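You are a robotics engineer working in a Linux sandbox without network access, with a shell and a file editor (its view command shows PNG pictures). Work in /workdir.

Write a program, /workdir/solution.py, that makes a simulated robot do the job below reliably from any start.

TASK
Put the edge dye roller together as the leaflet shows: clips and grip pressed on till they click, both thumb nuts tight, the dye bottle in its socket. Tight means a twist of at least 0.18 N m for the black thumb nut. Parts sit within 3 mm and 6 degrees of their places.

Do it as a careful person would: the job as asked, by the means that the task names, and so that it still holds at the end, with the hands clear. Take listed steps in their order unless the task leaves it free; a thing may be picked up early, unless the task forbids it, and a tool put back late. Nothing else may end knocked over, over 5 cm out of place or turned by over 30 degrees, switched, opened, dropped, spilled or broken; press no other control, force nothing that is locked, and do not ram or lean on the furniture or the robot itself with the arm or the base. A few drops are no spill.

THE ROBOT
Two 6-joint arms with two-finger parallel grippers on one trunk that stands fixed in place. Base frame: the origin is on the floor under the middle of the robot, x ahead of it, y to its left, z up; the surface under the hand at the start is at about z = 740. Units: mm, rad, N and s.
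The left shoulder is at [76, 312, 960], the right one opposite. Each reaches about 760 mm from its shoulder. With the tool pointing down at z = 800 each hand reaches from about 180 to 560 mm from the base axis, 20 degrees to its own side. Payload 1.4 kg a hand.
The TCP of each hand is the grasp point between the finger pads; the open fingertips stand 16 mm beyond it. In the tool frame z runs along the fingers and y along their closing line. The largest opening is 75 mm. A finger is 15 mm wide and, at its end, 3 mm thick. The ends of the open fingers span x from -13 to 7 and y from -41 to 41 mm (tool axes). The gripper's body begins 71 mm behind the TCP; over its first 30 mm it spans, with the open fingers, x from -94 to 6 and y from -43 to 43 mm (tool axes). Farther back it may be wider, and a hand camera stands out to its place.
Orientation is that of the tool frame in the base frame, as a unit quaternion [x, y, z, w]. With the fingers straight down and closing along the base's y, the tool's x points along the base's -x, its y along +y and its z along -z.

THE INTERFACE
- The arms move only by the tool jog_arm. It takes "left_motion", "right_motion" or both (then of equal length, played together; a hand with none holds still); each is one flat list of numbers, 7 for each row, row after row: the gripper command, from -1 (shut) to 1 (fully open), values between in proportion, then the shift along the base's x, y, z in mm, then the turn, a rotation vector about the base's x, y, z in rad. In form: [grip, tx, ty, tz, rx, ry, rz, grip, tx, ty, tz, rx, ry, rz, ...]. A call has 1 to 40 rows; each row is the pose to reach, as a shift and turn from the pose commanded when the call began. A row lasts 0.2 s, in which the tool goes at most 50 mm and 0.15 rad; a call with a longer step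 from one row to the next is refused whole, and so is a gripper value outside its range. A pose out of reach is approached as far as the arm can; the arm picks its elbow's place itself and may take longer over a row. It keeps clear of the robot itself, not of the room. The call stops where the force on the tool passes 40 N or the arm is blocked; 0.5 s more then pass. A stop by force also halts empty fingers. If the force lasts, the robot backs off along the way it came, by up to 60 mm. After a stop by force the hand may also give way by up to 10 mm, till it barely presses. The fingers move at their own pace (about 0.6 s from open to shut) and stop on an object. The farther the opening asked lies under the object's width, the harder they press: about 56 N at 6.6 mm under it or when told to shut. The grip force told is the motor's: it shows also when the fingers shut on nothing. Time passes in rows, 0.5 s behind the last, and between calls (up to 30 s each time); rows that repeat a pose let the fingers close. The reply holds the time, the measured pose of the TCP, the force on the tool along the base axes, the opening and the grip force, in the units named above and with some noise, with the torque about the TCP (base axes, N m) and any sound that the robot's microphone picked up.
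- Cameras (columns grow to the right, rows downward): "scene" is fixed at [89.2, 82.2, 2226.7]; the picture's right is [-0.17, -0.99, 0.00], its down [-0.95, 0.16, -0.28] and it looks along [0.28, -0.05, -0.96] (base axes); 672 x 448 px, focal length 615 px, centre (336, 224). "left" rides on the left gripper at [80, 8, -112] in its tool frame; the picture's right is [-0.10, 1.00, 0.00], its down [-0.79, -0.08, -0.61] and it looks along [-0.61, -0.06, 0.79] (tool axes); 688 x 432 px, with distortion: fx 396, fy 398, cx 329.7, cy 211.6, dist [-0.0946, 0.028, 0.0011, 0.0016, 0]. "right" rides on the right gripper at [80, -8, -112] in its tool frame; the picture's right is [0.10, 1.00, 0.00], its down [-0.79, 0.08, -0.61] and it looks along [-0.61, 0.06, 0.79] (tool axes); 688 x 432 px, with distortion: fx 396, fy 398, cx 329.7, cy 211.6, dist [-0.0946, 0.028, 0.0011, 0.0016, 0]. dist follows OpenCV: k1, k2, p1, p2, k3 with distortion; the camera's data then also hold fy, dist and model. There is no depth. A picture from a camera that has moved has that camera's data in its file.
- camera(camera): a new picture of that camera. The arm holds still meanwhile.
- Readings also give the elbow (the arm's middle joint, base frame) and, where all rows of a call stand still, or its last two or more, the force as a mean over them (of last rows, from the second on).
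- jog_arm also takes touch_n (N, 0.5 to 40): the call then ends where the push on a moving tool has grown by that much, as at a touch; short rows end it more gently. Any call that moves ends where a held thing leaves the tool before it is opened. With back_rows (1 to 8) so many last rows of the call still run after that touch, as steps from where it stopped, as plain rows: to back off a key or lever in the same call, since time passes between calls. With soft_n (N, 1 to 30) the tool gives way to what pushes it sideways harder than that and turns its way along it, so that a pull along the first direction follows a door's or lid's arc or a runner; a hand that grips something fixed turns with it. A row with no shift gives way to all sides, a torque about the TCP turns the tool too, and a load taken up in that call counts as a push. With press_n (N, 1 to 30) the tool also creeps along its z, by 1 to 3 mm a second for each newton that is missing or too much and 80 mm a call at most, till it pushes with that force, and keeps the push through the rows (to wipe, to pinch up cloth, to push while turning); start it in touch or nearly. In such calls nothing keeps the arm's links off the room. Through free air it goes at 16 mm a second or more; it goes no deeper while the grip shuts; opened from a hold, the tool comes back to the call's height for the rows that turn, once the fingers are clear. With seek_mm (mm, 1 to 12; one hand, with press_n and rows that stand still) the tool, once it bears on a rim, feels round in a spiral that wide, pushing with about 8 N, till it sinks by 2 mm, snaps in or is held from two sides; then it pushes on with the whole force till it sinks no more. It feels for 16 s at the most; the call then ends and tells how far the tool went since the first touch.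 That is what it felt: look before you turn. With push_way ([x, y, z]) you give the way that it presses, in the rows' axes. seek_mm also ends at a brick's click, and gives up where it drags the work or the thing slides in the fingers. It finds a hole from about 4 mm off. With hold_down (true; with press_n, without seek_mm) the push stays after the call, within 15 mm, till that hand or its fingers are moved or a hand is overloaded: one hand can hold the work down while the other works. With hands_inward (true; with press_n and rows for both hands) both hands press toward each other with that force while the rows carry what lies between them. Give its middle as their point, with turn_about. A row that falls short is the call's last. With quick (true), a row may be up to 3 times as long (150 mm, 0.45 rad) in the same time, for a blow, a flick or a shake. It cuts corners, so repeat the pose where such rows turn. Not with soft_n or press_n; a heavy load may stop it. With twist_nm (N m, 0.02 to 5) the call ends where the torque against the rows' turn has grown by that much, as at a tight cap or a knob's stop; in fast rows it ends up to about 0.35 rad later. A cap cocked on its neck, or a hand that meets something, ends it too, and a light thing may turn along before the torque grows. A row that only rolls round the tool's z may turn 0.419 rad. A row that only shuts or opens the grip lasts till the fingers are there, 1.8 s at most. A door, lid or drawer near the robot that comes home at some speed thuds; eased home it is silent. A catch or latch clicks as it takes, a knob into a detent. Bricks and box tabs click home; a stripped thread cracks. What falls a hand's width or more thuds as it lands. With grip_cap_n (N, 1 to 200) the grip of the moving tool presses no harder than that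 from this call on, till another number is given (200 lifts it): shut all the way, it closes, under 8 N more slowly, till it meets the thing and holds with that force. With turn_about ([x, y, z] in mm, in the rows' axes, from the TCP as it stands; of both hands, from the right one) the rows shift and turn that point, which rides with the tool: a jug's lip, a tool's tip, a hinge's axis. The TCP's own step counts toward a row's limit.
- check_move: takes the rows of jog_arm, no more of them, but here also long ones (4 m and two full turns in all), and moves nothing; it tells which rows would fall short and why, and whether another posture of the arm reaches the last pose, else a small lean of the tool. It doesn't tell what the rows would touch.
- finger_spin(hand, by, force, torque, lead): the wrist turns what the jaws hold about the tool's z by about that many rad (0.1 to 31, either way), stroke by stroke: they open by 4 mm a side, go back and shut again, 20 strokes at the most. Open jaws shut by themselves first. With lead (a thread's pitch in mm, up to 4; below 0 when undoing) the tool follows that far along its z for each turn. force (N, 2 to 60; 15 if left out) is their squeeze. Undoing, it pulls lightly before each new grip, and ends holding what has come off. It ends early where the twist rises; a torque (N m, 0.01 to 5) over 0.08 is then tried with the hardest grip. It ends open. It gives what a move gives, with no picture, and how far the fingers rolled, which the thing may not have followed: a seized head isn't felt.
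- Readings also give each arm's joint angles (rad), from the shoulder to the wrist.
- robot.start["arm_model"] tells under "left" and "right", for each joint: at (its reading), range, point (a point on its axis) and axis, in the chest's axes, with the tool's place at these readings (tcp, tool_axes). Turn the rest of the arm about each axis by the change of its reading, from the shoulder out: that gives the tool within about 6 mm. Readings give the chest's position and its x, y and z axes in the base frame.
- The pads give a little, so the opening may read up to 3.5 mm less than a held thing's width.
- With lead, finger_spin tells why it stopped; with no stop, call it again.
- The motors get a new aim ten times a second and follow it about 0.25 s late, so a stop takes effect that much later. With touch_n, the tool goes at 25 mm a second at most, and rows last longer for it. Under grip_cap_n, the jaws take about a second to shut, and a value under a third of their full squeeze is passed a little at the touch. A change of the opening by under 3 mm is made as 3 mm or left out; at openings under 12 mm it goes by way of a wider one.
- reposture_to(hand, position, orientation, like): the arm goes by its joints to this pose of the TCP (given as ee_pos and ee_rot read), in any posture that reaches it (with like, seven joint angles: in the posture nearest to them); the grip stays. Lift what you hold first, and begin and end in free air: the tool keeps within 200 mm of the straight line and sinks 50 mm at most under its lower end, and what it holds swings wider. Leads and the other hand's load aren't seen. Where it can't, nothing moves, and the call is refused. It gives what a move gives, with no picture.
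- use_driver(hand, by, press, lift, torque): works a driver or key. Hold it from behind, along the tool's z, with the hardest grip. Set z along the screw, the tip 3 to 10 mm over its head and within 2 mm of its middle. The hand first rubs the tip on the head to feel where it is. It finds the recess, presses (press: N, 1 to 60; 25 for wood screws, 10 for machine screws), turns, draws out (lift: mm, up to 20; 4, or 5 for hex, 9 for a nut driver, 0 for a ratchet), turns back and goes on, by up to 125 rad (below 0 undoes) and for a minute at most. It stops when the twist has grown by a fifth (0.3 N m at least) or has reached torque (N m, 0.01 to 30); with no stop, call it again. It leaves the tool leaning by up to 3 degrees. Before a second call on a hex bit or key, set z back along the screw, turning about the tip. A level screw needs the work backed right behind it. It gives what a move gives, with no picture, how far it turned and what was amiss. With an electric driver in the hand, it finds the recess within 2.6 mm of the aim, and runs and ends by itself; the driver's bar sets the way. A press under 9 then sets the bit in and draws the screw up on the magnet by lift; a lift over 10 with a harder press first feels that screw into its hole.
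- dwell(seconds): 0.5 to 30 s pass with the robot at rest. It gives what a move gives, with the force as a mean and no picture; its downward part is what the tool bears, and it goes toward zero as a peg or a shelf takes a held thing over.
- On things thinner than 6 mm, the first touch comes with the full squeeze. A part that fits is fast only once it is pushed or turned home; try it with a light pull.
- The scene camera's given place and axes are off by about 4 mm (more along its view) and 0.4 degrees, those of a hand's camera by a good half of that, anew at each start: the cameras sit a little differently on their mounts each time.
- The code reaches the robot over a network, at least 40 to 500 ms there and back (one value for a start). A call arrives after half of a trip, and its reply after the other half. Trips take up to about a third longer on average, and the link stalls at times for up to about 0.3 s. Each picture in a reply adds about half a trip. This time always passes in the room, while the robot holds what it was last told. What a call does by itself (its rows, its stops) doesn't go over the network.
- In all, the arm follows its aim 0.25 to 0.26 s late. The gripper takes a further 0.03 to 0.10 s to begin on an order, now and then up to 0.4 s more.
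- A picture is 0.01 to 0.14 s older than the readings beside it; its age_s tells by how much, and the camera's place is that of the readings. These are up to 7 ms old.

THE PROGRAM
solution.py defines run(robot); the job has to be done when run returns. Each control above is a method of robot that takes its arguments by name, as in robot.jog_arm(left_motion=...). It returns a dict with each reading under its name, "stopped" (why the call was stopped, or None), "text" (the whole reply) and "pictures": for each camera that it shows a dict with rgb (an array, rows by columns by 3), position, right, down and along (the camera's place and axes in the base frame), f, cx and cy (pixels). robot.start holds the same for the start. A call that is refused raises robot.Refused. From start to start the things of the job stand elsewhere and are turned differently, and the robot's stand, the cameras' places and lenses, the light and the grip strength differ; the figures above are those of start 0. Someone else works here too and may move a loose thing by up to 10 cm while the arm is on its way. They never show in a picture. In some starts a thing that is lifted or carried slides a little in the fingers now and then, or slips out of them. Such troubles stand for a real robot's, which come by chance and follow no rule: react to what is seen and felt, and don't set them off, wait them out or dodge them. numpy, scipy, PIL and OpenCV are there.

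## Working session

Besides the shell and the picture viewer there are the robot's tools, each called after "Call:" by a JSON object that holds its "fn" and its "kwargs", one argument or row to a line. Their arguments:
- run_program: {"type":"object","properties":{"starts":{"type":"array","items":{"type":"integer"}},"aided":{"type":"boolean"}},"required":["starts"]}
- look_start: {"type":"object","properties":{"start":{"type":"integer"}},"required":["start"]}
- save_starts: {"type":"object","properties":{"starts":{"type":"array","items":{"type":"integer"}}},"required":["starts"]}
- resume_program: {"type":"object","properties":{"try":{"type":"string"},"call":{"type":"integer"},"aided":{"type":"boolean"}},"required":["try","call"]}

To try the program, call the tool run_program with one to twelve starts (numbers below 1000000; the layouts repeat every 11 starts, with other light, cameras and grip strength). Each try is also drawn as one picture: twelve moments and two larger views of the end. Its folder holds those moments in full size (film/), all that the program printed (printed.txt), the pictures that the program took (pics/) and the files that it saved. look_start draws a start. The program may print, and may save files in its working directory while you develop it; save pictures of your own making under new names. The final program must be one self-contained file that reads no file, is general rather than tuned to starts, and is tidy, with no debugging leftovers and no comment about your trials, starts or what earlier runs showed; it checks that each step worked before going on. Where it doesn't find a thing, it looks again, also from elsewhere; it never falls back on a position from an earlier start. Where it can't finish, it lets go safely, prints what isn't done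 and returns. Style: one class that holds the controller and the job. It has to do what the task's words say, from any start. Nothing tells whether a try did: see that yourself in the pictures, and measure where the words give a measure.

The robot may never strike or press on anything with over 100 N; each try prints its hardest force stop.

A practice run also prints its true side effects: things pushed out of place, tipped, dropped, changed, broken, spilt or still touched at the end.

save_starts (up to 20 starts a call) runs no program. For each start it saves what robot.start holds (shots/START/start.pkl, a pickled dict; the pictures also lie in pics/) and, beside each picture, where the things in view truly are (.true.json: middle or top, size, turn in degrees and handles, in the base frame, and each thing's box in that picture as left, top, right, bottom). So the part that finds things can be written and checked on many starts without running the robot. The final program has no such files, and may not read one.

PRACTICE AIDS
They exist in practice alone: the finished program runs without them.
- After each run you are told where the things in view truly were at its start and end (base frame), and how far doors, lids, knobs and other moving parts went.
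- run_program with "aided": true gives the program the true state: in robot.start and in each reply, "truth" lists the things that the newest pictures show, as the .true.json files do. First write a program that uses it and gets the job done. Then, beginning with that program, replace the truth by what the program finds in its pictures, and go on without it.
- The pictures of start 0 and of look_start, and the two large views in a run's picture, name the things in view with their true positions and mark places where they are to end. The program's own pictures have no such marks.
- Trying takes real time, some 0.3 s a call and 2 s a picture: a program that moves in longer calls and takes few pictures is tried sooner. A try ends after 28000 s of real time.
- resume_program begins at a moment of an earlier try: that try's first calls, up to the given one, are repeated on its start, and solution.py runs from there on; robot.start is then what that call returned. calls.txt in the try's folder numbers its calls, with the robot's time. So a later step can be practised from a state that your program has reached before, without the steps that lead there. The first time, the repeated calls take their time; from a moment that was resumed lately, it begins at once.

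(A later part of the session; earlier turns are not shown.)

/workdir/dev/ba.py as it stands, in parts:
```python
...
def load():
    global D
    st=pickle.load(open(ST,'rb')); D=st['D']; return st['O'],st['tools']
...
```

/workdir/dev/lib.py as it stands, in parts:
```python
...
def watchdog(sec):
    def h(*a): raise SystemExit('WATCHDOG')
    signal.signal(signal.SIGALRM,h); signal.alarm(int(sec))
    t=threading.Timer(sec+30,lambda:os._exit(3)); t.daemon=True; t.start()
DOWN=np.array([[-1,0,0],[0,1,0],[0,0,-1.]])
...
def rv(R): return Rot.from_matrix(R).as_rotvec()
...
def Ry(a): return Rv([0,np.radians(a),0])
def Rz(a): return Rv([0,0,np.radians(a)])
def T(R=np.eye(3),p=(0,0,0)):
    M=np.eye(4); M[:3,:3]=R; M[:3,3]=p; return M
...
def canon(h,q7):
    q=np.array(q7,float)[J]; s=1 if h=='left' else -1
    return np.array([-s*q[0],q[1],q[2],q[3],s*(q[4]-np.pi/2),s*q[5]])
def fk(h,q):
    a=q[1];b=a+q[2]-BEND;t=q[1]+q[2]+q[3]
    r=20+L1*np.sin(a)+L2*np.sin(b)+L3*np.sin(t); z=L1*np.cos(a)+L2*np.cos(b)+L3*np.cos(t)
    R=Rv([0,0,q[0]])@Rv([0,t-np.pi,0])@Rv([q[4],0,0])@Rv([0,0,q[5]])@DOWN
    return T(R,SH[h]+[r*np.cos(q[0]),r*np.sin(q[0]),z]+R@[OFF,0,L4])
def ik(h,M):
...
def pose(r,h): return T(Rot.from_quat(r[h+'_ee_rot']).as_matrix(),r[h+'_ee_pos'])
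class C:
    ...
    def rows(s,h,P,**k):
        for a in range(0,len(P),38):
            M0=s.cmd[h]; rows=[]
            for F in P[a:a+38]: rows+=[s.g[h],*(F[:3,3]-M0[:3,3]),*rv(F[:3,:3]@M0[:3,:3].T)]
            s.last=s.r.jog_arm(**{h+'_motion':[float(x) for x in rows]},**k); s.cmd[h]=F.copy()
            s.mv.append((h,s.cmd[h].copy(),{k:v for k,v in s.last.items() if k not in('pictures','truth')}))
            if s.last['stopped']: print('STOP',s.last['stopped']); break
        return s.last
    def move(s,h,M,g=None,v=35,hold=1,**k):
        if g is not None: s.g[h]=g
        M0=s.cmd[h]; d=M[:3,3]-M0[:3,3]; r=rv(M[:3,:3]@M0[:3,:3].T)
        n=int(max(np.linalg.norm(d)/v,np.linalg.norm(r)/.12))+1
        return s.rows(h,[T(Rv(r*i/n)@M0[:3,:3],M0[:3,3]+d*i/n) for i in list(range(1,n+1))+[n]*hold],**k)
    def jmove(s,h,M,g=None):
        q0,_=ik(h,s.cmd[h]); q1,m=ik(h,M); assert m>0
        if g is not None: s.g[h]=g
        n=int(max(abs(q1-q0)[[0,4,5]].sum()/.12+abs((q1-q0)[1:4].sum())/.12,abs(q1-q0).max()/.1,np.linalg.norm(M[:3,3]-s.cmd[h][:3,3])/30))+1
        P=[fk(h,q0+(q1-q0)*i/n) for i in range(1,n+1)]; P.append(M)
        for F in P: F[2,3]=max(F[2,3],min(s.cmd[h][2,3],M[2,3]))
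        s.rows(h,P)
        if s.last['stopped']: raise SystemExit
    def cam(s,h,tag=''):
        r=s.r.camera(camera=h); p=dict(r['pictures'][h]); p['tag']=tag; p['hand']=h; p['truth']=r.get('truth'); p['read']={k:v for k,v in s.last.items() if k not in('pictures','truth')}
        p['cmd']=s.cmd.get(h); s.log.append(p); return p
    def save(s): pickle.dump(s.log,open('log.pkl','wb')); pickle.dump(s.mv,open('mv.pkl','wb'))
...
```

View /workdir/tmp/a.png

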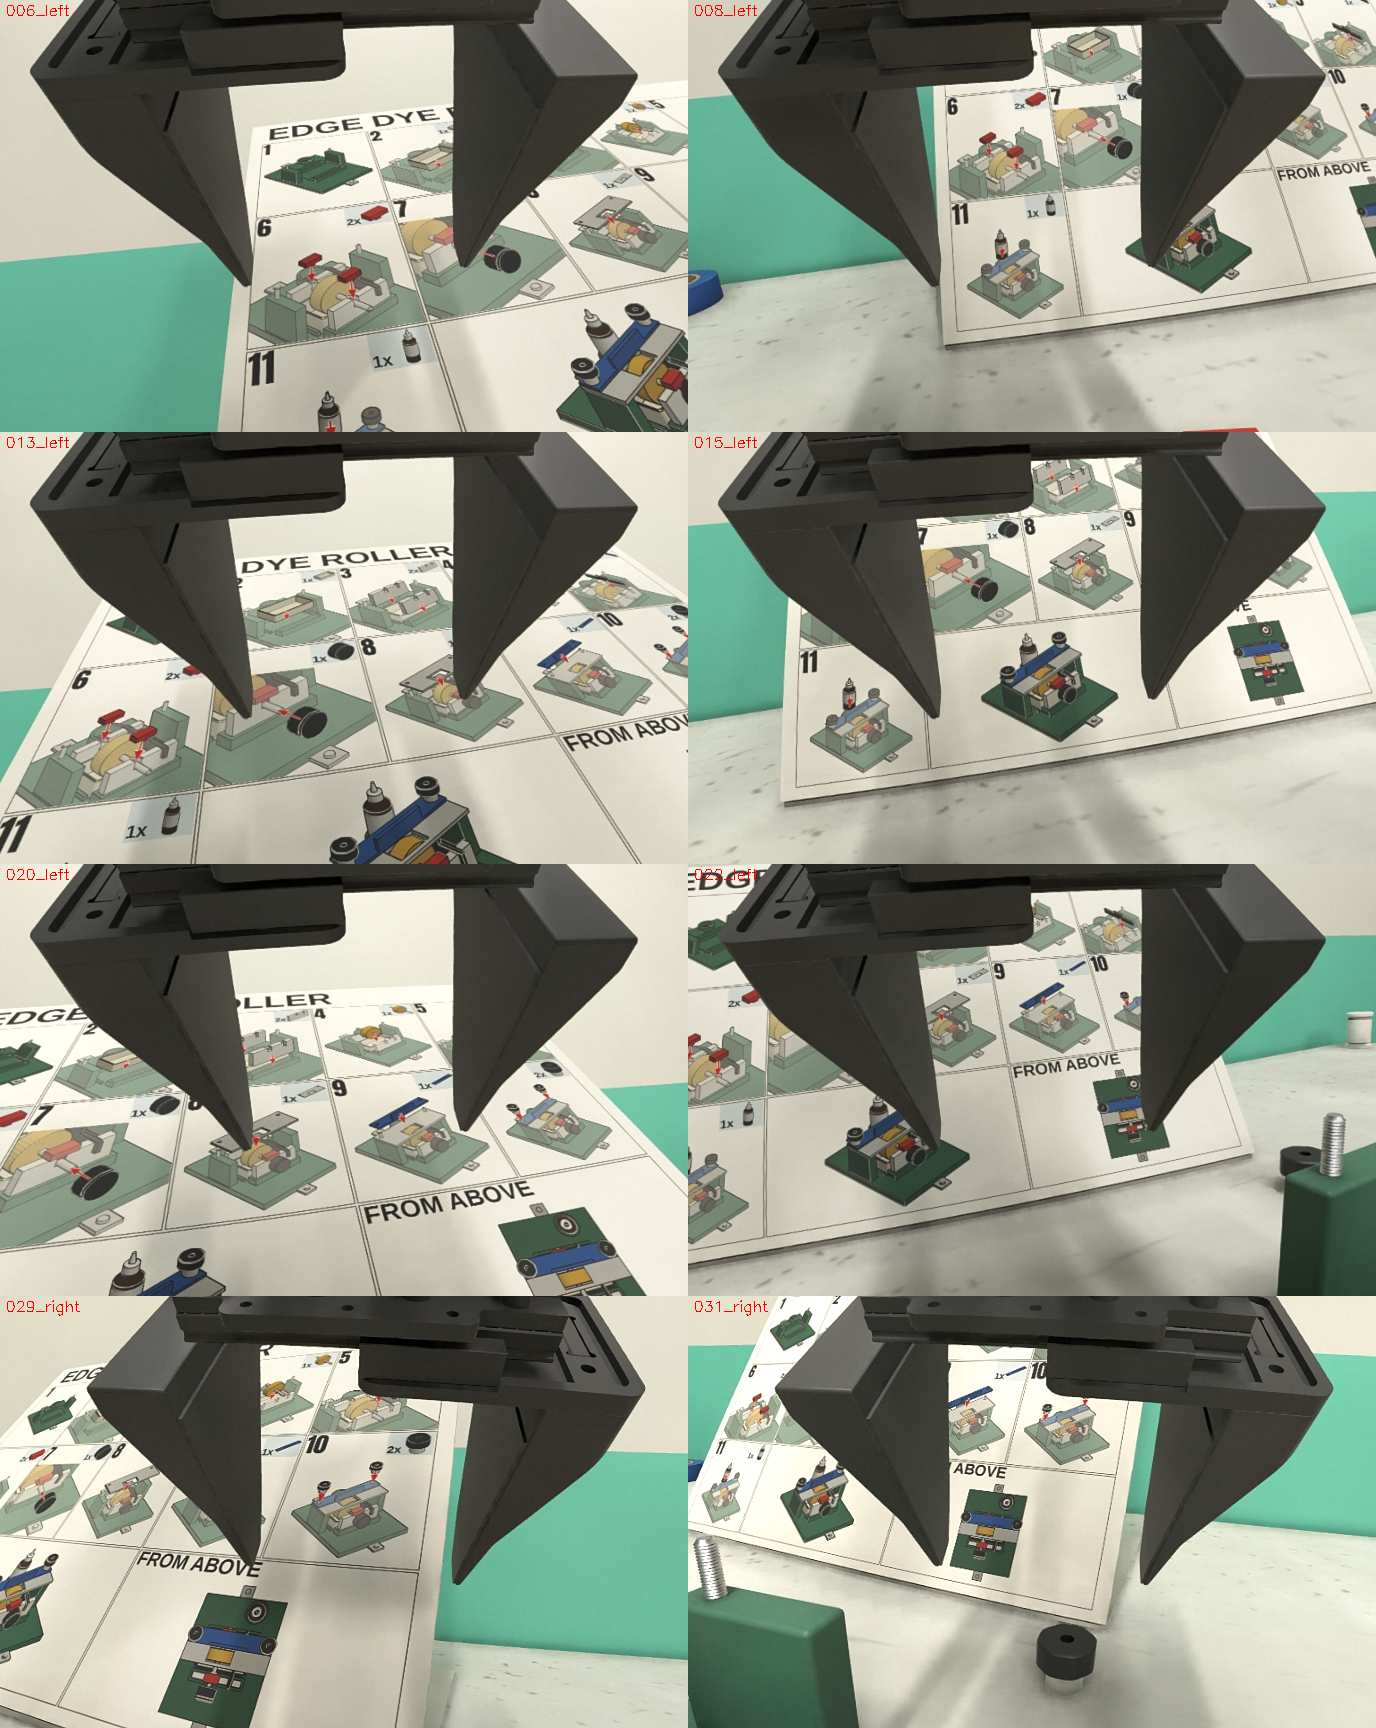

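```bash
cd /workdir; cat > tmp/k.py <<'E'
import sys; sys.path.insert(0,'/workdir/dev')
from lib import *
mv=pickle.load(open('runs/007_start4/mv.pkl','rb'))
print(mv[3][2]['text'])
def jac(h,q):
    M=fk(h,q); Jm=np.zeros((6,6))
    for i in range(6):
        d=np.zeros(6); d[i]=1e-5; N=fk(h,q+d); Jm[:3,i]=(N[:3,3]-M[:3,3])/1e-5/1000; Jm[3:,i]=rv(N[:3,:3]@M[:3,:3].T)/1e-5
    return Jm
E=[];Tq=[]
for h,cmd,r in mv:
    q=canon(h,r[h+'_joint angles']); qc=ik(h,cmd)[0]
    tau=jac(h,q).T@np.r_[r[h+'_wrist_force'],r[h+'_ft_torque']]
    E.append(qc-q);Tq.append(tau)
    print(h[0],((qc-q)*1000).round(0),tau,np.array(r[h+'_wrist_force']))
E=np.array(E);Tq=np.array(Tq)
for i in range(6):
    A=np.c_[E[:,i],np.ones(len(E))]; x=np.linalg.lstsq(A,Tq[:,i],rcond=None)[0]; print(i,x,np.std(A@x-Tq[:,i]).round(3),np.std(Tq[:,i]).round(3))
E
timeout 100 python3 tmp/k.py
```

```text
clock: 12.8
left_ee_pos: [260.8, 467.4, 992.0]
left_ee_rot: [-0.002, 1.0, 0.007, 0.002]
left_wrist_force: [-0.4, -0.2, 1.0]
left_ft_torque: [0.01, 0.01, 0.05]
left_gripper_width: 75.0
left_gripper_force: 0.2
left_joint angles: [-0.595, 0.084, 0.0, 1.691, 1.358, 1.58, -0.592]
left_elbow: [95.0, 324.2, 1223.4]
right_ee_pos: [367.2, -446.3, 824.3]
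right_ee_rot: [-0.184, 0.975, -0.071, 0.107]
right_wrist_force: [0.1, -1.0, 0.8]
right_ft_torque: [0.03, 0.03, -0.06]
right_gripper_width: 75.0
right_gripper_force: 0.0
right_joint angles: [-0.353, 0.323, 0.0, 2.105, 0.459, 1.583, -0.728]
right_elbow: [157.0, -336.0, 1210.2]
right joints allow a turn about the tool's z of: [2.967, -1.222]
chest position: [-0.0, 0.1, 960.1]
chest axes: [[1.0, 0.0, 0.0], [0.0, 1.0, 0.0], [0.0, 0.0, 1.0]]
r [ -3.  12.   2. -11.   1.  -4.] [ 0.21 -0.03  0.17  0.16  0.1   0.04] [-0.4  0.7  0.4]
r [ 0.  2. -4.  2. -2.  7.] [ 0.15  0.11  0.16  0.08  0.08 -0.02] [-0.1  0.5 -0.2]
r [ 3. -8.  1.  2. -3.  7.] [-0.11  0.17 -0.04 -0.15 -0.02 -0.03] [ 0.4 -0.4 -0.9]
r [ 6. -4.  1. -4. -3.  1.] [-0.35 -0.28 -0.32 -0.09 -0.17 -0.01] [ 0.1 -1.   0.8]
r [ 4. -6.  0.  1. -2.  5.] [-0.23  0.34  0.41  0.14 -0.02 -0.06] [-0.7 -0.3 -0.9]
r [-1. -1.  3. -7. -0.  1.] [ 0.    0.04 -0.09 -0.06  0.01  0.01] [ 0.4  0.3 -0.4]
r [-102.  -42.   86.  -43.   65. 1684.] [ 0.43  0.11 -0.2  -0.15  0.23 -0.09] [ 0.   2.1 -1.1]
r [-216.  481. -913.  596.   62.  483.] [-0.22 -0.08  0.3   0.16 -0.09  0.03] [-0.6 -1.4  0.5]
r [-143.  458. -817.  457.  -77.  433.] [0.26 0.15 1.08 0.65 0.17 0.04] [-3.  -1.8  0.5]
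r [-109.  374. -616.  219. -128.  403.] [-0.22  0.12  0.35  0.23 -0.09  0.01] [-0.3 -1.1  0. ]
r [-133.  281. -455.   39.  -62.  429.] [-0.03  0.06  0.5   0.36 -0.   -0.03] [-1.3 -1.   0.3]
r [-207.  235. -377.  -34.   74.  508.] [-0.47  0.62  1.77  1.11 -0.09 -0.17] [-3.3 -3.6 -0.4]
r [-306.  326. -275. -243.  225.  548.] [-0.28  0.22 -0.11 -0.13 -0.06  0.06] [ 1.9 -0.1 -1.4]
r [-332.  131. -648.  654.  214.  455.] [ 0.22 -0.2   0.17 -0.04  0.11  0.03] [-1.2 -0.5  1.2]
r [ 422.  274. -380.  -50.  -65. -165.] [ 0.08  0.13  0.32  0.08  0.11 -0.05] [ 0.1  0.9 -0.9]
l [ -2.   7. -12.  10.   2.  -1.] [-0.04 -0.08 -0.25 -0.18 -0.02 -0.01] [ 0.7 -0.2  0. ]
l [-1.  4. -2.  0. -1.  2.] [ 0.46 -0.31 -0.84 -0.54  0.27 -0.18] [2.7 1.1 0.3]
l [ 5.  4.  0. -2. -3.  1.] [ 0.02  0.09  0.43  0.33 -0.02 -0.03] [-1.4  0.4  0.1]
l [ 4.  5. -5.  0. -0.  7.] [-0.77  0.18  0.37  0.21 -0.31  0.01] [-1.3 -1.7 -0.3]
l [ 2. -9.  6. -6. -0.  3.] [-0.11 -0.07 -0.25 -0.21 -0.04  0.01] [ 0.7 -0.4 -0.1]
l [  5.  -3.   8. -16.  -4.  -1.] [-0.23  0.43  0.25  0.06 -0.02 -0.03] [ 0.4 -0.7 -1.4]
l [-6. -7.  3.  3.  6. -2.] [ 0.03 -0.21 -0.23 -0.12 -0.03  0.04] [0.1 0.  0.5]
l [  1. -10.   4.   2.  -3.  -7.] [ 0.1  -0.1  -0.27 -0.16  0.02  0.01] [0.7 0.2 0.1]
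l [ 2.  4. -3. -4. -0. -6.] [-0.09  0.24  0.7   0.43 -0.07  0.08] [-1.8 -0.2 -0.1]
l [-3.  5. -8.  7. -0. -3.] [-0.28 -0.1   0.37  0.29 -0.1   0.1 ] [-1.9 -0.9  1. ]
l [ 2. -0. -6. 14. -1.  4.] [-0.16  0.46  0.81  0.44 -0.09  0.1 ] [-1.7 -0.4 -0.8]
l [-3. -9.  7.  3.  7.  5.] [ 0.07  0.11  0.08  0.02  0.03 -0.05] [ 0.1  0.3 -0.3]
l [-4.  7. -5. -5.  3.  7.] [-0.27 -0.11  0.22  0.24 -0.15 -0.06] [-1.2 -0.2  0.6]
l [-1. -3.  1.  0. -3. -2.] [0.09 0.59 1.18 0.6  0.03 0.17] [-2.2  1.1 -1. ]
l [-4. -6.  2.  5.  0. 12.] [-0.04 -0.33 -0.83 -0.48  0.01 -0.1 ] [ 1.7 -0.9  0.3]
l [-4. -4. -3.  6.  2. 11.] [ 0.36  0.41  0.88  0.48  0.21 -0.05] [-0.8  2.  -0.7]
l [ 1.  3. -2. -6. -3.  1.] [ 0.29  0.57  1.07  0.59  0.21 -0.14] [-1.   2.1 -0.9]
l [ 1. 11. -8. -3.  1.  7.] [-0.02  0.06  0.34  0.21  0.02 -0.07] [-0.8  0.7  0.2]
l [ 0.  5. -6.  1. -4. -9.] [-0.23 -0.04  0.3   0.2  -0.06  0.05] [-1.4  0.3  0.3]
l [ 7. -2.  7. -2. -6. -1.] [-0.13  0.02 -0.29 -0.21 -0.06 -0.02] [ 0.8 -0.8 -0.3]
l [-3.  4. -2. -2. -1.  6.] [-0.46 -0.07  0.24  0.22 -0.16 -0.02] [-1.4  0.   0.5]
l [ 4.  9. -5. -3. -2.  6.] [ 0.02  0.22  0.65  0.39 -0.04 -0.13] [-1.4  1.5 -0.1]
l [ 8.  2. -1.  3. -5. -5.] [ 0.07 -0.08  0.36  0.34  0.06  0.05] [-1.7  0.2  0.5]
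l [ -2. -12.   6.   2.  -0.  10.] [ 0.24  0.02 -0.27 -0.25  0.08 -0.05] [ 1.2  0.4 -0.3]
l [  3.  10. -10.   2.  -4.   3.] [-0.51  0.58  0.75  0.42 -0.16 -0.06] [-1.7 -0.6 -0.9]
l [ 4. -2.  3. -8.  5. 12.] [-0.12  0.08 -0.08 -0.07 -0.01 -0.02] [ 0.6 -0.2 -0.2]
l [ 3. -7.  3. -3. -2. -7.] [-0.05  0.05 -0.48 -0.31 -0.06 -0.02] [ 1.8  0.4 -0.8]
l [ 0. -2.  0.  2. -3.  2.] [ 0.41  0.4   0.14 -0.02  0.16 -0.09] [ 0.3  1.2 -1.3]
l [ 2.  4.  2. -4. -4.  2.] [-0.41 -0.13  0.29  0.19 -0.14 -0.02] [-1.2 -1.1  0.7]
0 [ 0.14 -0.05] 0.265 0.265
1 [0.09 0.09] 0.243 0.243
2 [-0.61  0.17] 0.491 0.512
3 [0.22 0.12] 0.314 0.315
4 [ 0.04 -0.  ] 0.117 0.117
5 [-0.02 -0.02] 0.069 0.07
```

```bash
cd /workdir; python3 - <<'E'
import sys; sys.path.insert(0,'/workdir/dev')
from lib import *
mv=pickle.load(open('runs/007_start4/mv.pkl','rb'))
for i in (4,5,6,7):
    h,cmd,r=mv[i]; print(i,cmd[:3,3],ik(h,cmd), r['stopped']); print('\n'.join(l for l in r['text'].split('\n') if not l.startswith('left') and not l.startswith('chest')))
import json
s=pickle.load(open('shots/4/start.pkl','rb')); print(json.dumps(s['arm_model']['right']))
E
cat runs/007_start4/printed.txt
```

```text
4 [ 380.75 -459.22  820.88] (array([-0.33,  0.31,  2.18,  0.39, -0.02,  1.5 ]), np.float64(0.5617841722630799)) None
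clock: 15.5
right_ee_pos: [380.1, -460.1, 819.3]
right_ee_rot: [-0.542, 0.83, -0.107, 0.072]
right_wrist_force: [-0.7, -0.3, -0.9]
right_ft_torque: [0.02, -0.05, -0.02]
right_gripper_width: 75.0
right_gripper_force: 0.1
right_joint angles: [-0.333, 0.314, 0.0, 2.182, 0.389, 1.588, -1.492]
right_elbow: [156.2, -332.9, 1211.1]
right joints allow a turn about the tool's z of: [3.665, -0.524]
5 [273.57 -76.24 830.86] (array([ 0.7 , -0.05,  2.74, -0.25, -0.04, -1.1 ]), np.float64(0.30999252144989153)) None
clock: 23.6
right_ee_pos: [273.1, -76.3, 830.7]
right_ee_rot: [0.19, 0.921, 0.255, 0.226]
right_wrist_force: [0.4, 0.3, -0.4]
right_ft_torque: [0.02, 0.0, 0.03]
right_gripper_width: 75.0
right_gripper_force: 0.1
right_joint angles: [0.705, -0.047, 0.0, 2.737, -0.241, 1.611, 1.096]
right_elbow: [65.9, -295.0, 1223.9]
right joints allow a turn about the tool's z of: [0.873, -0.349]
6 [ 315.27 -174.79  831.91] (array([ 0.57, -0.16,  2.83, -0.22,  0.05,  1.1 ]), np.float64(0.22034602470728482)) None
clock: 25.7
right_ee_pos: [273.1, -104.5, 831.3]
right_ee_rot: [-0.039, 0.939, 0.193, 0.282]
right_wrist_force: [0.0, 2.1, -1.1]
right_ft_torque: [0.02, -0.01, -0.02]
right_gripper_width: 75.0
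right_gripper_force: 0.2
right_joint angles: [0.668, -0.122, 0.0, 2.744, -0.178, 1.588, 0.579]
right_elbow: [51.0, -306.8, 1222.2]
right hand out of reach, approached as far as the arm can: row 6 (row 6: the arm would meet the robot's body; short by 5.0 mm and 0.07 rad)
right joints allow a turn about the tool's z of: [1.396, 0.0]
7 [491.31 -24.38 861.44] (array([ 0.48,  0.69,  1.43,  0.67,  0.  , -1.56]), np.float64(0.4964934545308253)) None
clock: 29.6
right_ee_pos: [345.2, -22.3, 846.9]
right_ee_rot: [0.609, 0.751, 0.242, 0.078]
right_wrist_force: [-0.6, -1.4, 0.5]
right_ft_torque: [0.02, -0.04, 0.01]
right_gripper_width: 75.0
right_gripper_force: 0.0
right_joint angles: [0.698, 0.208, 0.0, 2.344, 0.077, 1.63, 2.046]
right_elbow: [117.1, -251.9, 1218.1]
right hand out of reach, approached as far as the arm can: row 15 (row 15: joint 6 at its end (1 is at the shoulder); short by 8.0 mm and 0.087 rad)
right joints allow a turn about the tool's z of: [0.0, -4.189]
{"at": [0.51574, 0.22811, 0.0, 1.51826, 1.3933, 1.56731, 0.51278], "range": [[-2.58309, 3.01942], [-1.53589, 2.05949], [0.0, 0.0], [0.03491, 3.05433], [-1.53589, 1.53589], [0.03491, 3.10669], [-2.05949, 2.05949]], "point": [[60.0, -300.0, -40.9], [77.4, -290.1, 0.0], [77.4, -290.1, 0.0], [129.3, -260.7, 257.2], [348.3, -136.5, 273.4], [382.8, -117.0, 199.5], [348.4, -136.3, 164.1]], "axis": [[0.0, 0.0, 1.0], [-0.4932, 0.8699, 0.0], [0.0, 0.0, 0.0], [-0.4932, 0.8699, 0.0], [-0.4932, 0.8699, 0.0], [-0.8699, -0.4932, -0.0018], [-0.0002, 0.0039, -1.0]], "slides": [false, false, false, false, false, false, false], "tcp": [304.4, -135.9, 33.1], "tool_axes": [[-1.0, -0.003, 0.0002], [-0.003, 1.0, 0.0039], [-0.0002, 0.0039, -1.0]]}
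plate 5 16.57561182975769
nut 2 9.350882291793823
base 7 27.055724620819092
cheek 10 35.04421043395996
wiper 3 10.45537543296814
clip 5 18.291664361953735
base 4 18.734270095825195
bottle 3 13.103684186935425
trough 1 3.263288974761963
clip2 3 13.686858654022217
```

```bash
cd /workdir; cat > solution.py <<'E'
import sys; sys.path.insert(0,'/workdir/dev')
from lib import *
def run(robot):
    watchdog(600); t0=time.time(); print('wall',t0)
    c=C(robot); h='left'
    def extra(r): return ' | '.join(l for l in r.get('text','').split('\n') if not l.startswith(('left_','right_','chest','clock')))
    def rep(tag,r=None):
        r=r or c.last; P=pose(r,h); print(tag,'t',r['clock'],'pos',P[:3,3],'cmd-pos',c.cmd[h][:3,3]-P[:3,3],'dq',((ik(h,c.cmd[h])[0]-ik(h,P)[0])*1000).round(0),'F',np.array(r[h+'_wrist_force']),np.array(r[h+'_ft_torque']),r['stopped'],extra(r)[:300])
    try:
        for hh,y in(('left',540),('right',-600)):
            c.jmove(hh,T(Rz(25 if hh=='left' else -25)@DOWN,[430,y,830]))
            for w in (75,52,28,10,0):
                c.g[hh]=w/37.5-1; c.rows(hh,[c.cmd[hh]]*3); c.cam(hh,'w%d'%w); print(hh,w,c.last[hh+'_gripper_width'],c.last[hh+'_gripper_force'],c.last['clock'])
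        print('wall',time.time()-t0)
        M=T(Rz(20)@Ry(-30)@Rz(-30)@DOWN,[560,520,800]); c.jmove(h,M); rep('at')
        q=ik(h,M)[0]
        for k,s in enumerate([0,4,4,4,4,4,4,-4,-4,-4,-4,-4,-4,-4,-4,-4,30,2,2,-30,-2,-2,0]):
            q=q+s*1e-3*np.array([1,-1,1,1,1,1]); c.rows(h,[fk(h,q)]); rep('step %d'%s)
        print('wall',time.time()-t0)
        M=T(M[:3,:3],[560,520,765]); c.move(h,M); rep('low')
        for z in (760,755,750,745,740,735,730,720,710,720,735,745,755,770):
            c.move(h,T(M[:3,:3],[560,520,z]),hold=2); rep('z %d'%z)
            if c.last['stopped']: break
            if z in(755,735,710): c.cam(h,'press')
        c.move(h,T(M[:3,:3],[560,520,735]),v=5,hold=0,touch_n=4); rep('touch')
        c.cmd[h]=pose(c.last,h); c.rows(h,[c.cmd[h]]*3); rep('hold')
        c.move(h,T(c.cmd[h][:3,:3],c.cmd[h][:3,3]+[0,0,10])); rep('up10')
        c.rows(h,[c.cmd[h]]*15,press_n=15,push_way=[0,0,-1]); rep('press15')
        c.rows(h,[c.cmd[h]]*3); rep('hold')
        c.move(h,T(c.cmd[h][:3,:3],c.cmd[h][:3,3]+[0,0,10])); rep('up10')
        c.move(h,T(c.cmd[h][:3,:3],c.cmd[h][:3,3]+[0,0,150])); rep('up')
        print('wall',time.time()-t0)
        if hasattr(robot,'st'): return
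        h='right'; c.jmove(h,T(DOWN,[330,-300,930])); M0=c.cmd[h]
        for z in (790,900):
          for az in (0,25,45,65):
            for pit in (0,45):
                R=Rz(az)@Ry(-pit)@DOWN; u=Rz(az)@[1,0,0]; rows=[]
                for r in range(460,150,-20):
                    F=T(R,[60+r*u[0],-300+r*u[1],z]); rows+=[1,*(F[:3,3]-M0[:3,3]),*rv(F[:3,:3]@M0[:3,:3].T)]
                r=robot.check_move(right_motion=[float(x) for x in rows]); print(z,az,pit,list(r.keys()) if az==0 and pit==0 else '',extra(r)[:330])
        print('wall',time.time()-t0)
    finally: c.save()
E
timeout 120 python3 dev/mock.py | tail -4
```

```text
up10 t 0.0 pos [560. 520. 755.] cmd-pos [0. 0. 0.] dq [0. 0. 0. 0. 0. 0.] F [ 0.2  0.  -0.6] [-0.03  0.01  0.  ] None 
up t 0.0 pos [560. 520. 905.] cmd-pos [0. 0. 0.] dq [0. 0. 0. 0. 0. 0.] F [ 0.2  0.  -0.6] [-0.03  0.01  0.  ] None 
wall 0.05198407173156738
calls 58 pics 15 rows 175
```

Call:
{"fn": "run_program", "kwargs": {
  "starts": [4,15]
}}

```text
start 4: the program ran to its end; ended at 78 s after 73 calls; force stops 0; side effects: none; picture: runs/008_start4/film.png
truly, at the start (base frame, mm): dye trough middle [701.0, 373.0, 754.0], turned -147.0 degrees; small dye bottle middle [656.0, 231.0, 789.0], turned 147.0 degrees; bearing cheek middle [467.0, 266.0, 772.0], turned -94.0 degrees; bearing cheek middle [463.0, 206.0, 772.0], turned -94.0 degrees; black wiper bar middle [554.0, 220.0, 761.0], turned -94.0 degrees; brass roller middle [380.0, -271.0, 781.0], turned 173.0 degrees; steel work plate middle [413.0, -413.0, 763.0], turned -97.0 degrees; blue guide fence middle [404.0, -487.0, 771.0], turned -97.0 degrees; red bearing clip middle [576.0, 418.0, 747.0], turned -70.0 degrees; red bearing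 clip middle [406.0, 68.0, 747.0], turned 77.0 degrees; black turning grip middle [474.0, -237.0, 765.0], turned -97.0 degrees; black thumb nut middle [379.0, -62.0, 752.0], turned 152.0 degrees; black thumb nut middle [404.0, -159.0, 752.0], turned -92.0 degrees; roller rest middle [419.0, -362.0, 762.0], turned -97.0 degrees; roller parts board middle [495.0, 239.0, 750.0], turned -94.0 degrees
truly, at the end (base frame, mm): dye trough middle [701.0, 373.0, 754.0], turned -147.0 degrees; small dye bottle middle [656.0, 231.0, 789.0], turned 147.0 degrees; bearing cheek middle [467.0, 266.0, 772.0], turned -94.0 degrees; bearing cheek middle [463.0, 206.0, 772.0], turned -94.0 degrees; black wiper bar middle [554.0, 220.0, 761.0], turned -94.0 degrees; brass roller middle [380.0, -271.0, 781.0], turned 173.0 degrees; steel work plate middle [413.0, -413.0, 763.0], turned -97.0 degrees; blue guide fence middle [404.0, -487.0, 771.0], turned -97.0 degrees; red bearing clip middle [576.0, 418.0, 747.0], turned -70.0 degrees; black turning grip middle [474.0, -237.0, 765.0], turned -97.0 degrees; black thumb nut middle [379.0, -62.0, 752.0], turned 152.0 degrees; black thumb nut middle [404.0, -159.0, 752.0], turned -92.0 degrees; roller rest middle [419.0, -362.0, 762.0], turned -97.0 degrees; roller parts board middle [495.0, 239.0, 750.0], turned -94.0 degrees; masking tape middle [963.0, 570.0, 752.0], turned -75.0 degrees
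5.4] cmd-pos [ -2.    0.4 -10.4] dq [  6.  19.   7. -20. -13.  -5.] F [-1.  -1.5  4. ] [0.03 0.06 0.03] None left joints allow a turn about the tool's z of: [1.396, -2.618]
z 755 t 65.2 pos [561.9 519.5 756.2] cmd-pos [-1.9  0.5 -1.2] dq [ 4. -0.  4.  1. -6. -4.] F [ 1.4  1.  -0.6] [0.01 0.01 0.06] None left joints allow a turn about the tool's z of: [1.396, -2.618]
z 770 t 66.7 pos [558.3 518.5 763.7] cmd-pos [1.7 1.5 6.3] dq [  2. -13.   1.  -0.  -4.  -4.] F [-0.4 -0.4 -0.6] [0.03 0.01 0.  ] None left joints allow a turn about the tool's z of: [1.396, -2.618]
STOP stopped in row 3 (left hand): the force on the tool changed by as much as was asked; the commanded pose now lies on the row's line, as far along as the tool got
touch t 68.1 pos [560.2 518.6 764.1] cmd-pos [ -0.2   1.4 -29.1] dq [  4.  62.  10. -74.  -4.  -3.] F [0.  1.1 0.5] [ 0.   -0.04 -0.02] stopped in row 3 (left hand): the force on the tool changed by as much as was asked; the commanded pose now lies on the row's line, as far along as the tool got left joints allow a turn about the tool's z of: [1.396, -2.618] | stopped in row 3 (left hand): the force on the tool changed by as much as was asked; the commanded pose now lies on the row's line, as far along as the tool got
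hold t 69.4 pos [560.  519.4 764.1] cmd-pos [ 0.2 -0.8  0. ] dq [-2. -0.  1. -0.  1.  1.] F [-2.5  0.   0. ] [0.   0.02 0.02] None left joints allow a turn about the tool's z of: [1.396, -2.618]
up10 t 70.4 pos [558.5 518.3 765.9] cmd-pos [1.7 0.3 8.2] dq [ -1. -18.   3.   3.   1.   1.] F [ 0.6  0.1 -0.6] [-0.01 -0.03 -0.01] None left joints allow a turn about the tool's z of: [1.396, -2.618]
press15 t 74.1 pos [562.6 519.7 753.7] cmd-pos [-2.4 -1.1 20.4] dq [  2. -49.   4.  49.  -6.   0.] F [-6.9 -4.6 14. ] [-0.02  0.13 -0.04] None left joints allow a turn about the tool's z of: [1.396, -2.618]
hold t 75.3 pos [562.3 520.4 753.9] cmd-pos [-2.1 -1.8 20.2] dq [  0. -49.   4.  48.  -6.  -0.] F [-8.8 -4.4 14.8] [-0.03  0.07 -0.03] None left joints allow a turn about the tool's z of: [1.396, -2.618]
up10 t 76.4 pos [562.2 520.6 754.2] cmd-pos [-2.  -2.  29.9] dq [ -0. -67.  -4.  74.  -5.  -0.] F [-6.1 -1.9 10.6] [-0.06  0.09  0.  ] None left joints allow a turn about the tool's z of: [1.396, -2.618]
up t 78.3 pos [558.3 516.5 871.7] cmd-pos [ 1.9  2.1 62.4] dq [   4.  -21. -208.  215.   -6.   -3.] F [-2.7 -1.7 -1.4] [ 0.03 -0.04  0.  ] None left joints allow a turn about the tool's z of: [1.396, -2.618]
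wall 68.26683616638184

start 15: the program ran to its end; ended at 96 s after 73 calls; force stops 0; side effects: none; picture: runs/008_start15/film.png
truly, at the start (base frame, mm): dye trough middle [701.0, 373.0, 754.0], turned -147.0 degrees; small dye bottle middle [656.0, 231.0, 789.0], turned 147.0 degrees; bearing cheek middle [467.0, 266.0, 772.0], turned -94.0 degrees; bearing cheek middle [463.0, 206.0, 772.0], turned -94.0 degrees; black wiper bar middle [554.0, 220.0, 761.0], turned -94.0 degrees; brass roller middle [380.0, -271.0, 781.0], turned 173.0 degrees; steel work plate middle [413.0, -413.0, 763.0], turned -97.0 degrees; blue guide fence middle [404.0, -487.0, 771.0], turned -97.0 degrees; red bearing clip middle [576.0, 418.0, 747.0], turned -70.0 degrees; red bearing clip middle [406.0, 68.0, 747.0], turned 77.0 degrees; black turning grip middle [474.0, -237.0, 765.0], turned -97.0 degrees; black thumb nut middle [379.0, -62.0, 752.0], turned 152.0 degrees; black thumb nut middle [404.0, -159.0, 752.0], turned -92.0 degrees; roller rest middle [419.0, -362.0, 762.0], turned -97.0 degrees; roller parts board middle [495.0, 239.0, 750.0], turned -94.0 degrees
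truly, at the end (base frame, mm): dye trough middle [701.0, 373.0, 754.0], turned -147.0 degrees; small dye bottle middle [656.0, 231.0, 789.0], turned 147.0 degrees; bearing cheek middle [467.0, 266.0, 772.0], turned -94.0 degrees; bearing cheek middle [463.0, 206.0, 772.0], turned -94.0 degrees; black wiper bar middle [554.0, 220.0, 761.0], turned -94.0 degrees; brass roller middle [380.0, -271.0, 781.0], turned 173.0 degrees; steel work plate middle [413.0, -413.0, 763.0], turned -97.0 degrees; blue guide fence middle [404.0, -487.0, 771.0], turned -97.0 degrees; red bearing clip middle [576.0, 418.0, 747.0], turned -70.0 degrees; red bearing clip middle [406.0, 68.0, 747.0], turned 77.0 degrees; black turning grip middle [474.0, -237.0, 765.0], turned -97.0 degrees; black thumb nut middle [379.0, -62.0, 752.0], turned 152.0 degrees; black thumb nut middle [404.0, -159.0, 752.0], turned -92.0 degrees; roller rest middle [419.0, -362.0, 762.0], turned -97.0 degrees; roller parts board middle [495.0, 239.0, 750.0], turned -94.0 degrees; masking tape middle [963.0, 570.0, 752.0], turned -75.0 degrees
] cmd-pos [ -2.2   1.2 -10.4] dq [  6.  18.   9. -23. -10.  -6.] F [ 0.5 -1.1  4.7] [-0.01  0.08  0.03] None left joints allow a turn about the tool's z of: [1.396, -2.618]
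z 755 t 81.0 pos [562.3 518.7 755.9] cmd-pos [-2.3  1.3 -0.9] dq [ 6. -2.  6.  0. -9. -4.] F [ 0.   0.  -0.3] [0.03 0.01 0.04] None left joints allow a turn about the tool's z of: [1.396, -2.618]
z 770 t 83.0 pos [559.1 517.4 764.4] cmd-pos [0.9 2.6 5.6] dq [ 6. -9. -6.  9. -8. -6.] F [ 0.6  0.9 -0.4] [ 0.06 -0.02  0.04] None left joints allow a turn about the tool's z of: [1.396, -2.618]
STOP stopped in row 2 (left hand): the force on the tool changed by as much as was asked; the commanded pose now lies on the row's line, as far along as the tool got
touch t 84.3 pos [559.5 517.7 764.8] cmd-pos [  0.5   2.3 -29.8] dq [  6.  63.  13. -83.  -8.  -6.] F [-1.6 -0.2  0.6] [ 0.04 -0.03  0.03] stopped in row 2 (left hand): the force on the tool changed by as much as was asked; the commanded pose now lies on the row's line, as far along as the tool got left joints allow a turn about the tool's z of: [1.396, -2.618] | stopped in row 2 (left hand): the force on the tool changed by as much as was asked; the commanded pose now lies on the row's line, as far along as the tool got
hold t 85.8 pos [561.3 519.3 765. ] cmd-pos [-1.8 -1.6 -0.2] dq [-1. -0. -3. 15. -1. -0.] F [ 0.9  0.6 -0.2] [0.   0.03 0.03] None left joints allow a turn about the tool's z of: [1.396, -2.618]
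up10 t 87.1 pos [559.7 518.7 770. ] cmd-pos [-0.2 -1.   4.8] dq [ -1.  -6. -12.  26.  -1.  -0.] F [ 3.4  1.8 -0.8] [0.02 0.03 0.05] None left joints allow a turn about the tool's z of: [1.396, -2.618]
press15 t 91.0 pos [561.4 519.8 753.7] cmd-pos [-1.9 -2.1 21.1] dq [ -4. -42. -17.  73.   7.   5.] F [-9.2 -4.  14.3] [-0.03  0.    0.01] None left joints allow a turn about the tool's z of: [1.396, -2.618]
hold t 92.5 pos [561.4 519.8 753.7] cmd-pos [-1.9 -2.1 21.1] dq [ -4. -42. -17.  73.   7.   5.] F [-9.5 -4.5 15. ] [ 0.    0.04 -0.02] None left joints allow a turn about the tool's z of: [1.396, -2.618]
up10 t 93.8 pos [561.4 519.7 754.2] cmd-pos [-1.9 -2.  30.6] dq [ -4. -61. -21.  94.   6.   4.] F [-5.2 -3.  11.2] [-0.07  0.04 -0.05] None left joints allow a turn about the tool's z of: [1.396, -2.618]
up t 95.9 pos [559.3 517.7 872.3] cmd-pos [ 0.2  0.  62.5] dq [  -1.  -18. -216.  232.    5.    2.] F [ 0.3 -0.6 -0.2] [ 0.02 -0.04  0.04] None left joints allow a turn about the tool's z of: [1.396, -2.618]
wall 78.83568358421326
```

```bash
cd /workdir; cut -c1-175 runs/008_start4/printed.txt | sed 's/None left joints.*//' ; head -1 runs/008_start15/printed.txt; grep wall runs/008_start15/printed.txt; ls -la --time-style=full-iso runs/008_start4 runs/008_start15 | grep -E "film.png|solution|log.pkl"
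```

```text
wall 1798089012.3016515
left 75 75.0 0.2 3.9
left 52 51.9 0.2 5.5
left 28 28.0 0.1 7.3
left 10 9.9 0.1 9.0
left 0 0.0 46.6 10.7
right 75 75.0 0.1 16.6
right 52 51.9 0.0 18.3
right 28 28.0 0.1 20.1
right 10 9.9 0.1 21.8
right 0 0.0 46.0 23.5
wall 24.21205711364746
at t 26.7 pos [558.1 522.9 797.8] cmd-pos [ 1.9 -2.9  2.2] dq [ -5. -13.  19. -21.  -5.  -1.] F [ 1.6  0.6 -0.4] [-0.01  0.05  0.05] 
step 0 t 27.5 pos [558.  522.8 797.8] cmd-pos [ 2.  -2.8  2.2] dq [ -5. -12.  18. -20.  -5.  -1.] F [1.9 1.2 0.3] [0.01 0.03 0.01] 
step 4 t 28.4 pos [555.1 522.5 797.2] cmd-pos [ 2.25 -0.65  3.3 ] dq [-2. -6.  2. -6. -1.  2.] F [2.  0.9 0.3] [0.   0.01 0.02] 
step 4 t 29.2 pos [553.6 524.1 798.9] cmd-pos [ 1.09 -0.43  2.11] dq [-1. -5.  3. -4. -2.  4.] F [ 5.3  3.6 -1. ] [-0.07  0.02  0.02] 
step 4 t 30.1 pos [552.7 524.6 798.1] cmd-pos [-0.68  0.88  3.41] dq [  1. -10.   6.  -1.   4.   8.] F [ 1.5  0.3 -0.6] [ 0.    0.01 -0.02] 
step 4 t 31.0 pos [550.9 526.6 800.8] cmd-pos [-1.56  0.67  1.23] dq [ 1. -6.  6. -0.  6.  6.] F [ 1.2  0.5 -0.3] [ 0.01 -0.01  0.  ] 
step 4 t 31.9 pos [545.1 527.4 799.6] cmd-pos [1.55 1.64 2.94] dq [  1.  -0. -10.   5.   5.   5.] F [ 2.4  1.3 -0.3] [ 0.04  0.02 -0.01] 
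step 4 t 32.7 pos [542.7 528.6 799.9] cmd-pos [1.25 2.18 3.16] dq [ 1. -2. -7.  2.  6.  5.] F [ 4.2  2.5 -0.3] [-0.01  0.03  0.01] 
step -4 t 33.6 pos [545.9 528.8 801.6] cmd-pos [0.75 0.24 0.94] dq [-0. -1. -0. -2.  0.  1.] F [-2.  -0.1 -0.1] [-0.08  0.01  0.02] 
step -4 t 34.5 pos [547.9 527.8 803. ] cmd-pos [ 1.44 -0.53 -0.97] dq [-1.  5. -5. -1. -3. -0.] F [2.9 1.4 0.3] [ 0.02  0.01 -0.02] 
step -4 t 35.4 pos [549.5 528.3 803.6] cmd-pos [ 2.52 -2.82 -2.09] dq [-5.  5. -0. -8. -5. -0.] F [ 3.4  1.2 -0.4] [-0.02  0.02  0.05] 
step -4 t 36.3 pos [552.3 524.8 802.2] cmd-pos [ 2.39 -1.13 -1.19] dq [ -2.   8. -10.   1.  -5.  -2.] F [-6.3 -1.7  0.5] [ 0.01 -0.03  0.05] 
step -4 t 37.1 pos [554.5 523.2 802. ] cmd-pos [ 2.85 -1.35 -1.5 ] dq [-5.  8. -8. -4.  2. -2.] F [ 0.2 -0.9  0.2] [-0.03  0.05  0.  ] 
step -4 t 38.0 pos [558.4 521.6 802.3] cmd-pos [ 1.6 -1.6 -2.3] dq [-3.  9. -7.  1. -2. -1.] F [-5.8 -1.7  1.4] [-0.02 -0.06 -0.02] 
step -4 t 38.8 pos [560.1 519.3 802.3] cmd-pos [ 2.54 -1.17 -2.8 ] dq [ -2.  12. -11.  -0.  -5.   0.] F [-1.8 -0.5  0.1] [0.   0.03 0.03] 
step -4 t 39.7 pos [562.7 518.4 800.7] cmd-pos [ 2.56 -2.15 -1.69] dq [-4.  7. -4. -5. -5.  3.] F [-2.1 -1.8  0.5] [-0.01 -0.01  0.04] 
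step -4 t 40.5 pos [565.4 516.7 800.8] cmd-pos [ 2.48 -2.36 -2.28] dq [-4.  9. -6. -3. -4. -1.] F [4.5 1.5 0.1] [-0.07  0.06  0.08] 
step 30 t 41.4 pos [548.2 526.1 797.6] cmd-pos [-0.2   2.06  4.68] dq [ 3. -7. -5.  9.  4.  7.] F [-3.5 -1.2 -0.2] [ 0.05 -0.05 -0.03] 
step 2 t 42.3 pos [547.4 527.  797.8] cmd-pos [-0.75  2.04  4.74] dq [ 3. -9. -1.  7.  6.  7.] F [ 1.   0.1 -0.5] [-0.01 -0.01 -0.05] 
step 2 t 43.2 pos [545.5 528.4 798.9] cmd-pos [-0.2   1.51  3.9 ] dq [ 1. -8.  1.  2.  5.  3.] F [ 0.4  1.  -1.2] [ 0.01 -0.03 -0.01] 
step -30 t 44.0 pos [562.1 517.5 801.8] cmd-pos [ 3.16 -1.25 -2.79] dq [ -3.  12. -11.  -4.  -4.  -4.] F [-0.2  1.   1.4] [-0.02  0.05  0.  ] 
step -2 t 44.9 pos [563.3 516.2 800.8] cmd-pos [ 3.27 -0.91 -2.04] dq [-2. 10. -9. -5. -8. -9.] F [-1.5 -1.1 -0.1] [0.01 0.02 0.02] 
step -2 t 45.7 pos [566.1 515.1 799.6] cmd-pos [ 1.78 -0.76 -1.08] dq [-1.  3.  0. -8. -6. -2.] F [-5.5 -2.4  1.5] [-0.03 -0.04  0.06] 
step 0 t 46.6 pos [566.4 515.5 800.3] cmd-pos [ 1.48 -1.16 -1.78] dq [-1.  4. -0. -6. -6. -2.] F [-1.6 -1.4  0.6] [ 0.   -0.02 -0.01] 
wall 40.31841516494751
low t 47.6 pos [562.6 519.9 765.9] cmd-pos [-2.6  0.1 -0.9] dq [ 1. -6. 15. -8.  5.  6.] F [0.  0.3 0.4] [ 0.03  0.02 -0.01] 
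z 760 t 48.9 pos [561.8 519.6 761.9] cmd-pos [-1.8  0.4 -1.9] dq [ 1. -0.  9. -7.  5.  4.] F [ 0.3 -0.3  0.7] [-0.01 -0.03 -0.01] 
z 755 t 50.2 pos [561.5 519.5 758.3] cmd-pos [-1.5  0.5 -3.3] dq [ 1.  6.  2. -3.  4.  4.] F [0.6 0.3 1.1] [-0.01  0.02 -0.01] 
z 750 t 51.7 pos [561.9 520.  755.7] cmd-pos [-1.9  0.  -5.7] dq [ 1. 11.  2. -6.  4.  6.] F [-1.6 -0.8  1.8] [0.   0.07 0.02] 
z 745 t 53.0 pos [562.2 519.1 755.2] cmd-pos [ -2.2   0.9 -10.2] dq [  2.  20.   4. -18.   4.   3.] F [-2.1 -0.4  3.7] [-0.02  0.02 -0.04] 
z 740 t 54.2 pos [562.1 519.4 755. ] cmd-pos [ -2.1   0.6 -15. ] dq [  1.  31.   5. -30.   4.   3.] F [-3.2 -0.7  5.4] [-0.03  0.02 -0.04] 
z 735 t 55.5 pos [562.1 519.5 754.7] cmd-pos [ -2.1   0.5 -19.7] dq [  1.  41.   6. -41.   5.   4.] F [-3.7 -1.5  7.7] [-0.06  0.03 -0.06] 
z 730 t 57.0 pos [562.  520.  754.5] cmd-pos [ -2.    0.  -24.5] dq [  1.  52.   5. -50.   2.   1.] F [-9.1 -3.7 11.1] [ 0.   -0.05 -0.01] 
z 720 t 58.3 pos [562.3 519.5 753.7] cmd-pos [ -2.3   0.5 -33.7] dq [  4.  72.   6. -72.  -7.  -3.] F [-7.3 -3.3 13.1] [-0.09  0.14 -0.01] 
z 710 t 59.5 pos [562.1 519.8 753.2] cmd-pos [ -2.1   0.2 -43.2] dq [  6.  94.   7. -97. -13.  -2.] F [-12.5  -6.4  18.1] [-0.05  0.01 -0.07] 
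z 720 t 61.0 pos [562.  519.7 753.8] cmd-pos [ -2.    0.3 -33.8] dq [  6.  73.   4. -70. -15.  -4.] F [-8.5 -3.9 14.2] [-0.01  0.05 -0.01] 
z 735 t 62.3 pos [562.1 519.8 754.8] cmd-pos [ -2.1   0.2 -19.8] dq [  5.  39.   9. -42. -13.  -4.] F [-2.9 -3.2  8.3] [0.06 0.06 0.08] 
z 745 t 63.9 pos [562.  519.6 755.4] cmd-pos [ -2.    0.4 -10.4] dq [  6.  19.   7. -20. -13.  -5.] F [-1.  -1.5  4. ] [0.03 0.06 0.03] 
z 755 t 65.2 pos [561.9 519.5 756.2] cmd-pos [-1.9  0.5 -1.2] dq [ 4. -0.  4.  1. -6. -4.] F [ 1.4  1.  -0.6] [0.01 0.01 0.06] 
z 770 t 66.7 pos [558.3 518.5 763.7] cmd-pos [1.7 1.5 6.3] dq [  2. -13.   1.  -0.  -4.  -4.] F [-0.4 -0.4 -0.6] [0.03 0.01 0.  ] 
STOP stopped in row 3 (left hand): the force on the tool changed by as much as was asked; the commanded pose now lies on the row's line, as far along as the tool got
touch t 68.1 pos [560.2 518.6 764.1] cmd-pos [ -0.2   1.4 -29.1] dq [  4.  62.  10. -74.  -4.  -3.] F [0.  1.1 0.5] [ 0.   -0.04 -0.02] stopped in row 3 (left hand): the force
hold t 69.4 pos [560.  519.4 764.1] cmd-pos [ 0.2 -0.8  0. ] dq [-2. -0.  1. -0.  1.  1.] F [-2.5  0.   0. ] [0.   0.02 0.02] 
up10 t 70.4 pos [558.5 518.3 765.9] cmd-pos [1.7 0.3 8.2] dq [ -1. -18.   3.   3.   1.   1.] F [ 0.6  0.1 -0.6] [-0.01 -0.03 -0.01] 
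press15 t 74.1 pos [562.6 519.7 753.7] cmd-pos [-2.4 -1.1 20.4] dq [  2. -49.   4.  49.  -6.   0.] F [-6.9 -4.6 14. ] [-0.02  0.13 -0.04] 
hold t 75.3 pos [562.3 520.4 753.9] cmd-pos [-2.1 -1.8 20.2] dq [  0. -49.   4.  48.  -6.  -0.] F [-8.8 -4.4 14.8] [-0.03  0.07 -0.03] 
up10 t 76.4 pos [562.2 520.6 754.2] cmd-pos [-2.  -2.  29.9] dq [ -0. -67.  -4.  74.  -5.  -0.] F [-6.1 -1.9 10.6] [-0.06  0.09  0.  ] 
up t 78.3 pos [558.3 516.5 871.7] cmd-pos [ 1.9  2.1 62.4] dq [   4.  -21. -208.  215.   -6.   -3.] F [-2.7 -1.7 -1.4] [ 0.03 -0.04  0.  ] 
wall 68.26683616638184
wall 1798089012.3081028
wall 1798089012.3081028
wall 26.975202322006226
wall 45.25947427749634
wall 78.83568358421326
-rw-r--r--  1 agent agent  1332480 1970-01-01 00:00:00.000000000 +0000 film.png
-rw-r--r--  1 agent agent 13414934 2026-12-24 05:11:31.147349890 +0000 log.pkl
-rw-r--r--  1 agent agent     2705 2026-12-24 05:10:11.248431992 +0000 solution.py
-rw-r--r--  1 agent agent  1282139 1970-01-01 00:00:00.000000000 +0000 film.png
-rw-r--r--  1 agent agent 13414921 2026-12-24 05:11:20.595349445 +0000 log.pkl
-rw-r--r--  1 agent agent     2705 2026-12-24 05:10:11.463523976 +0000 solution.py
```

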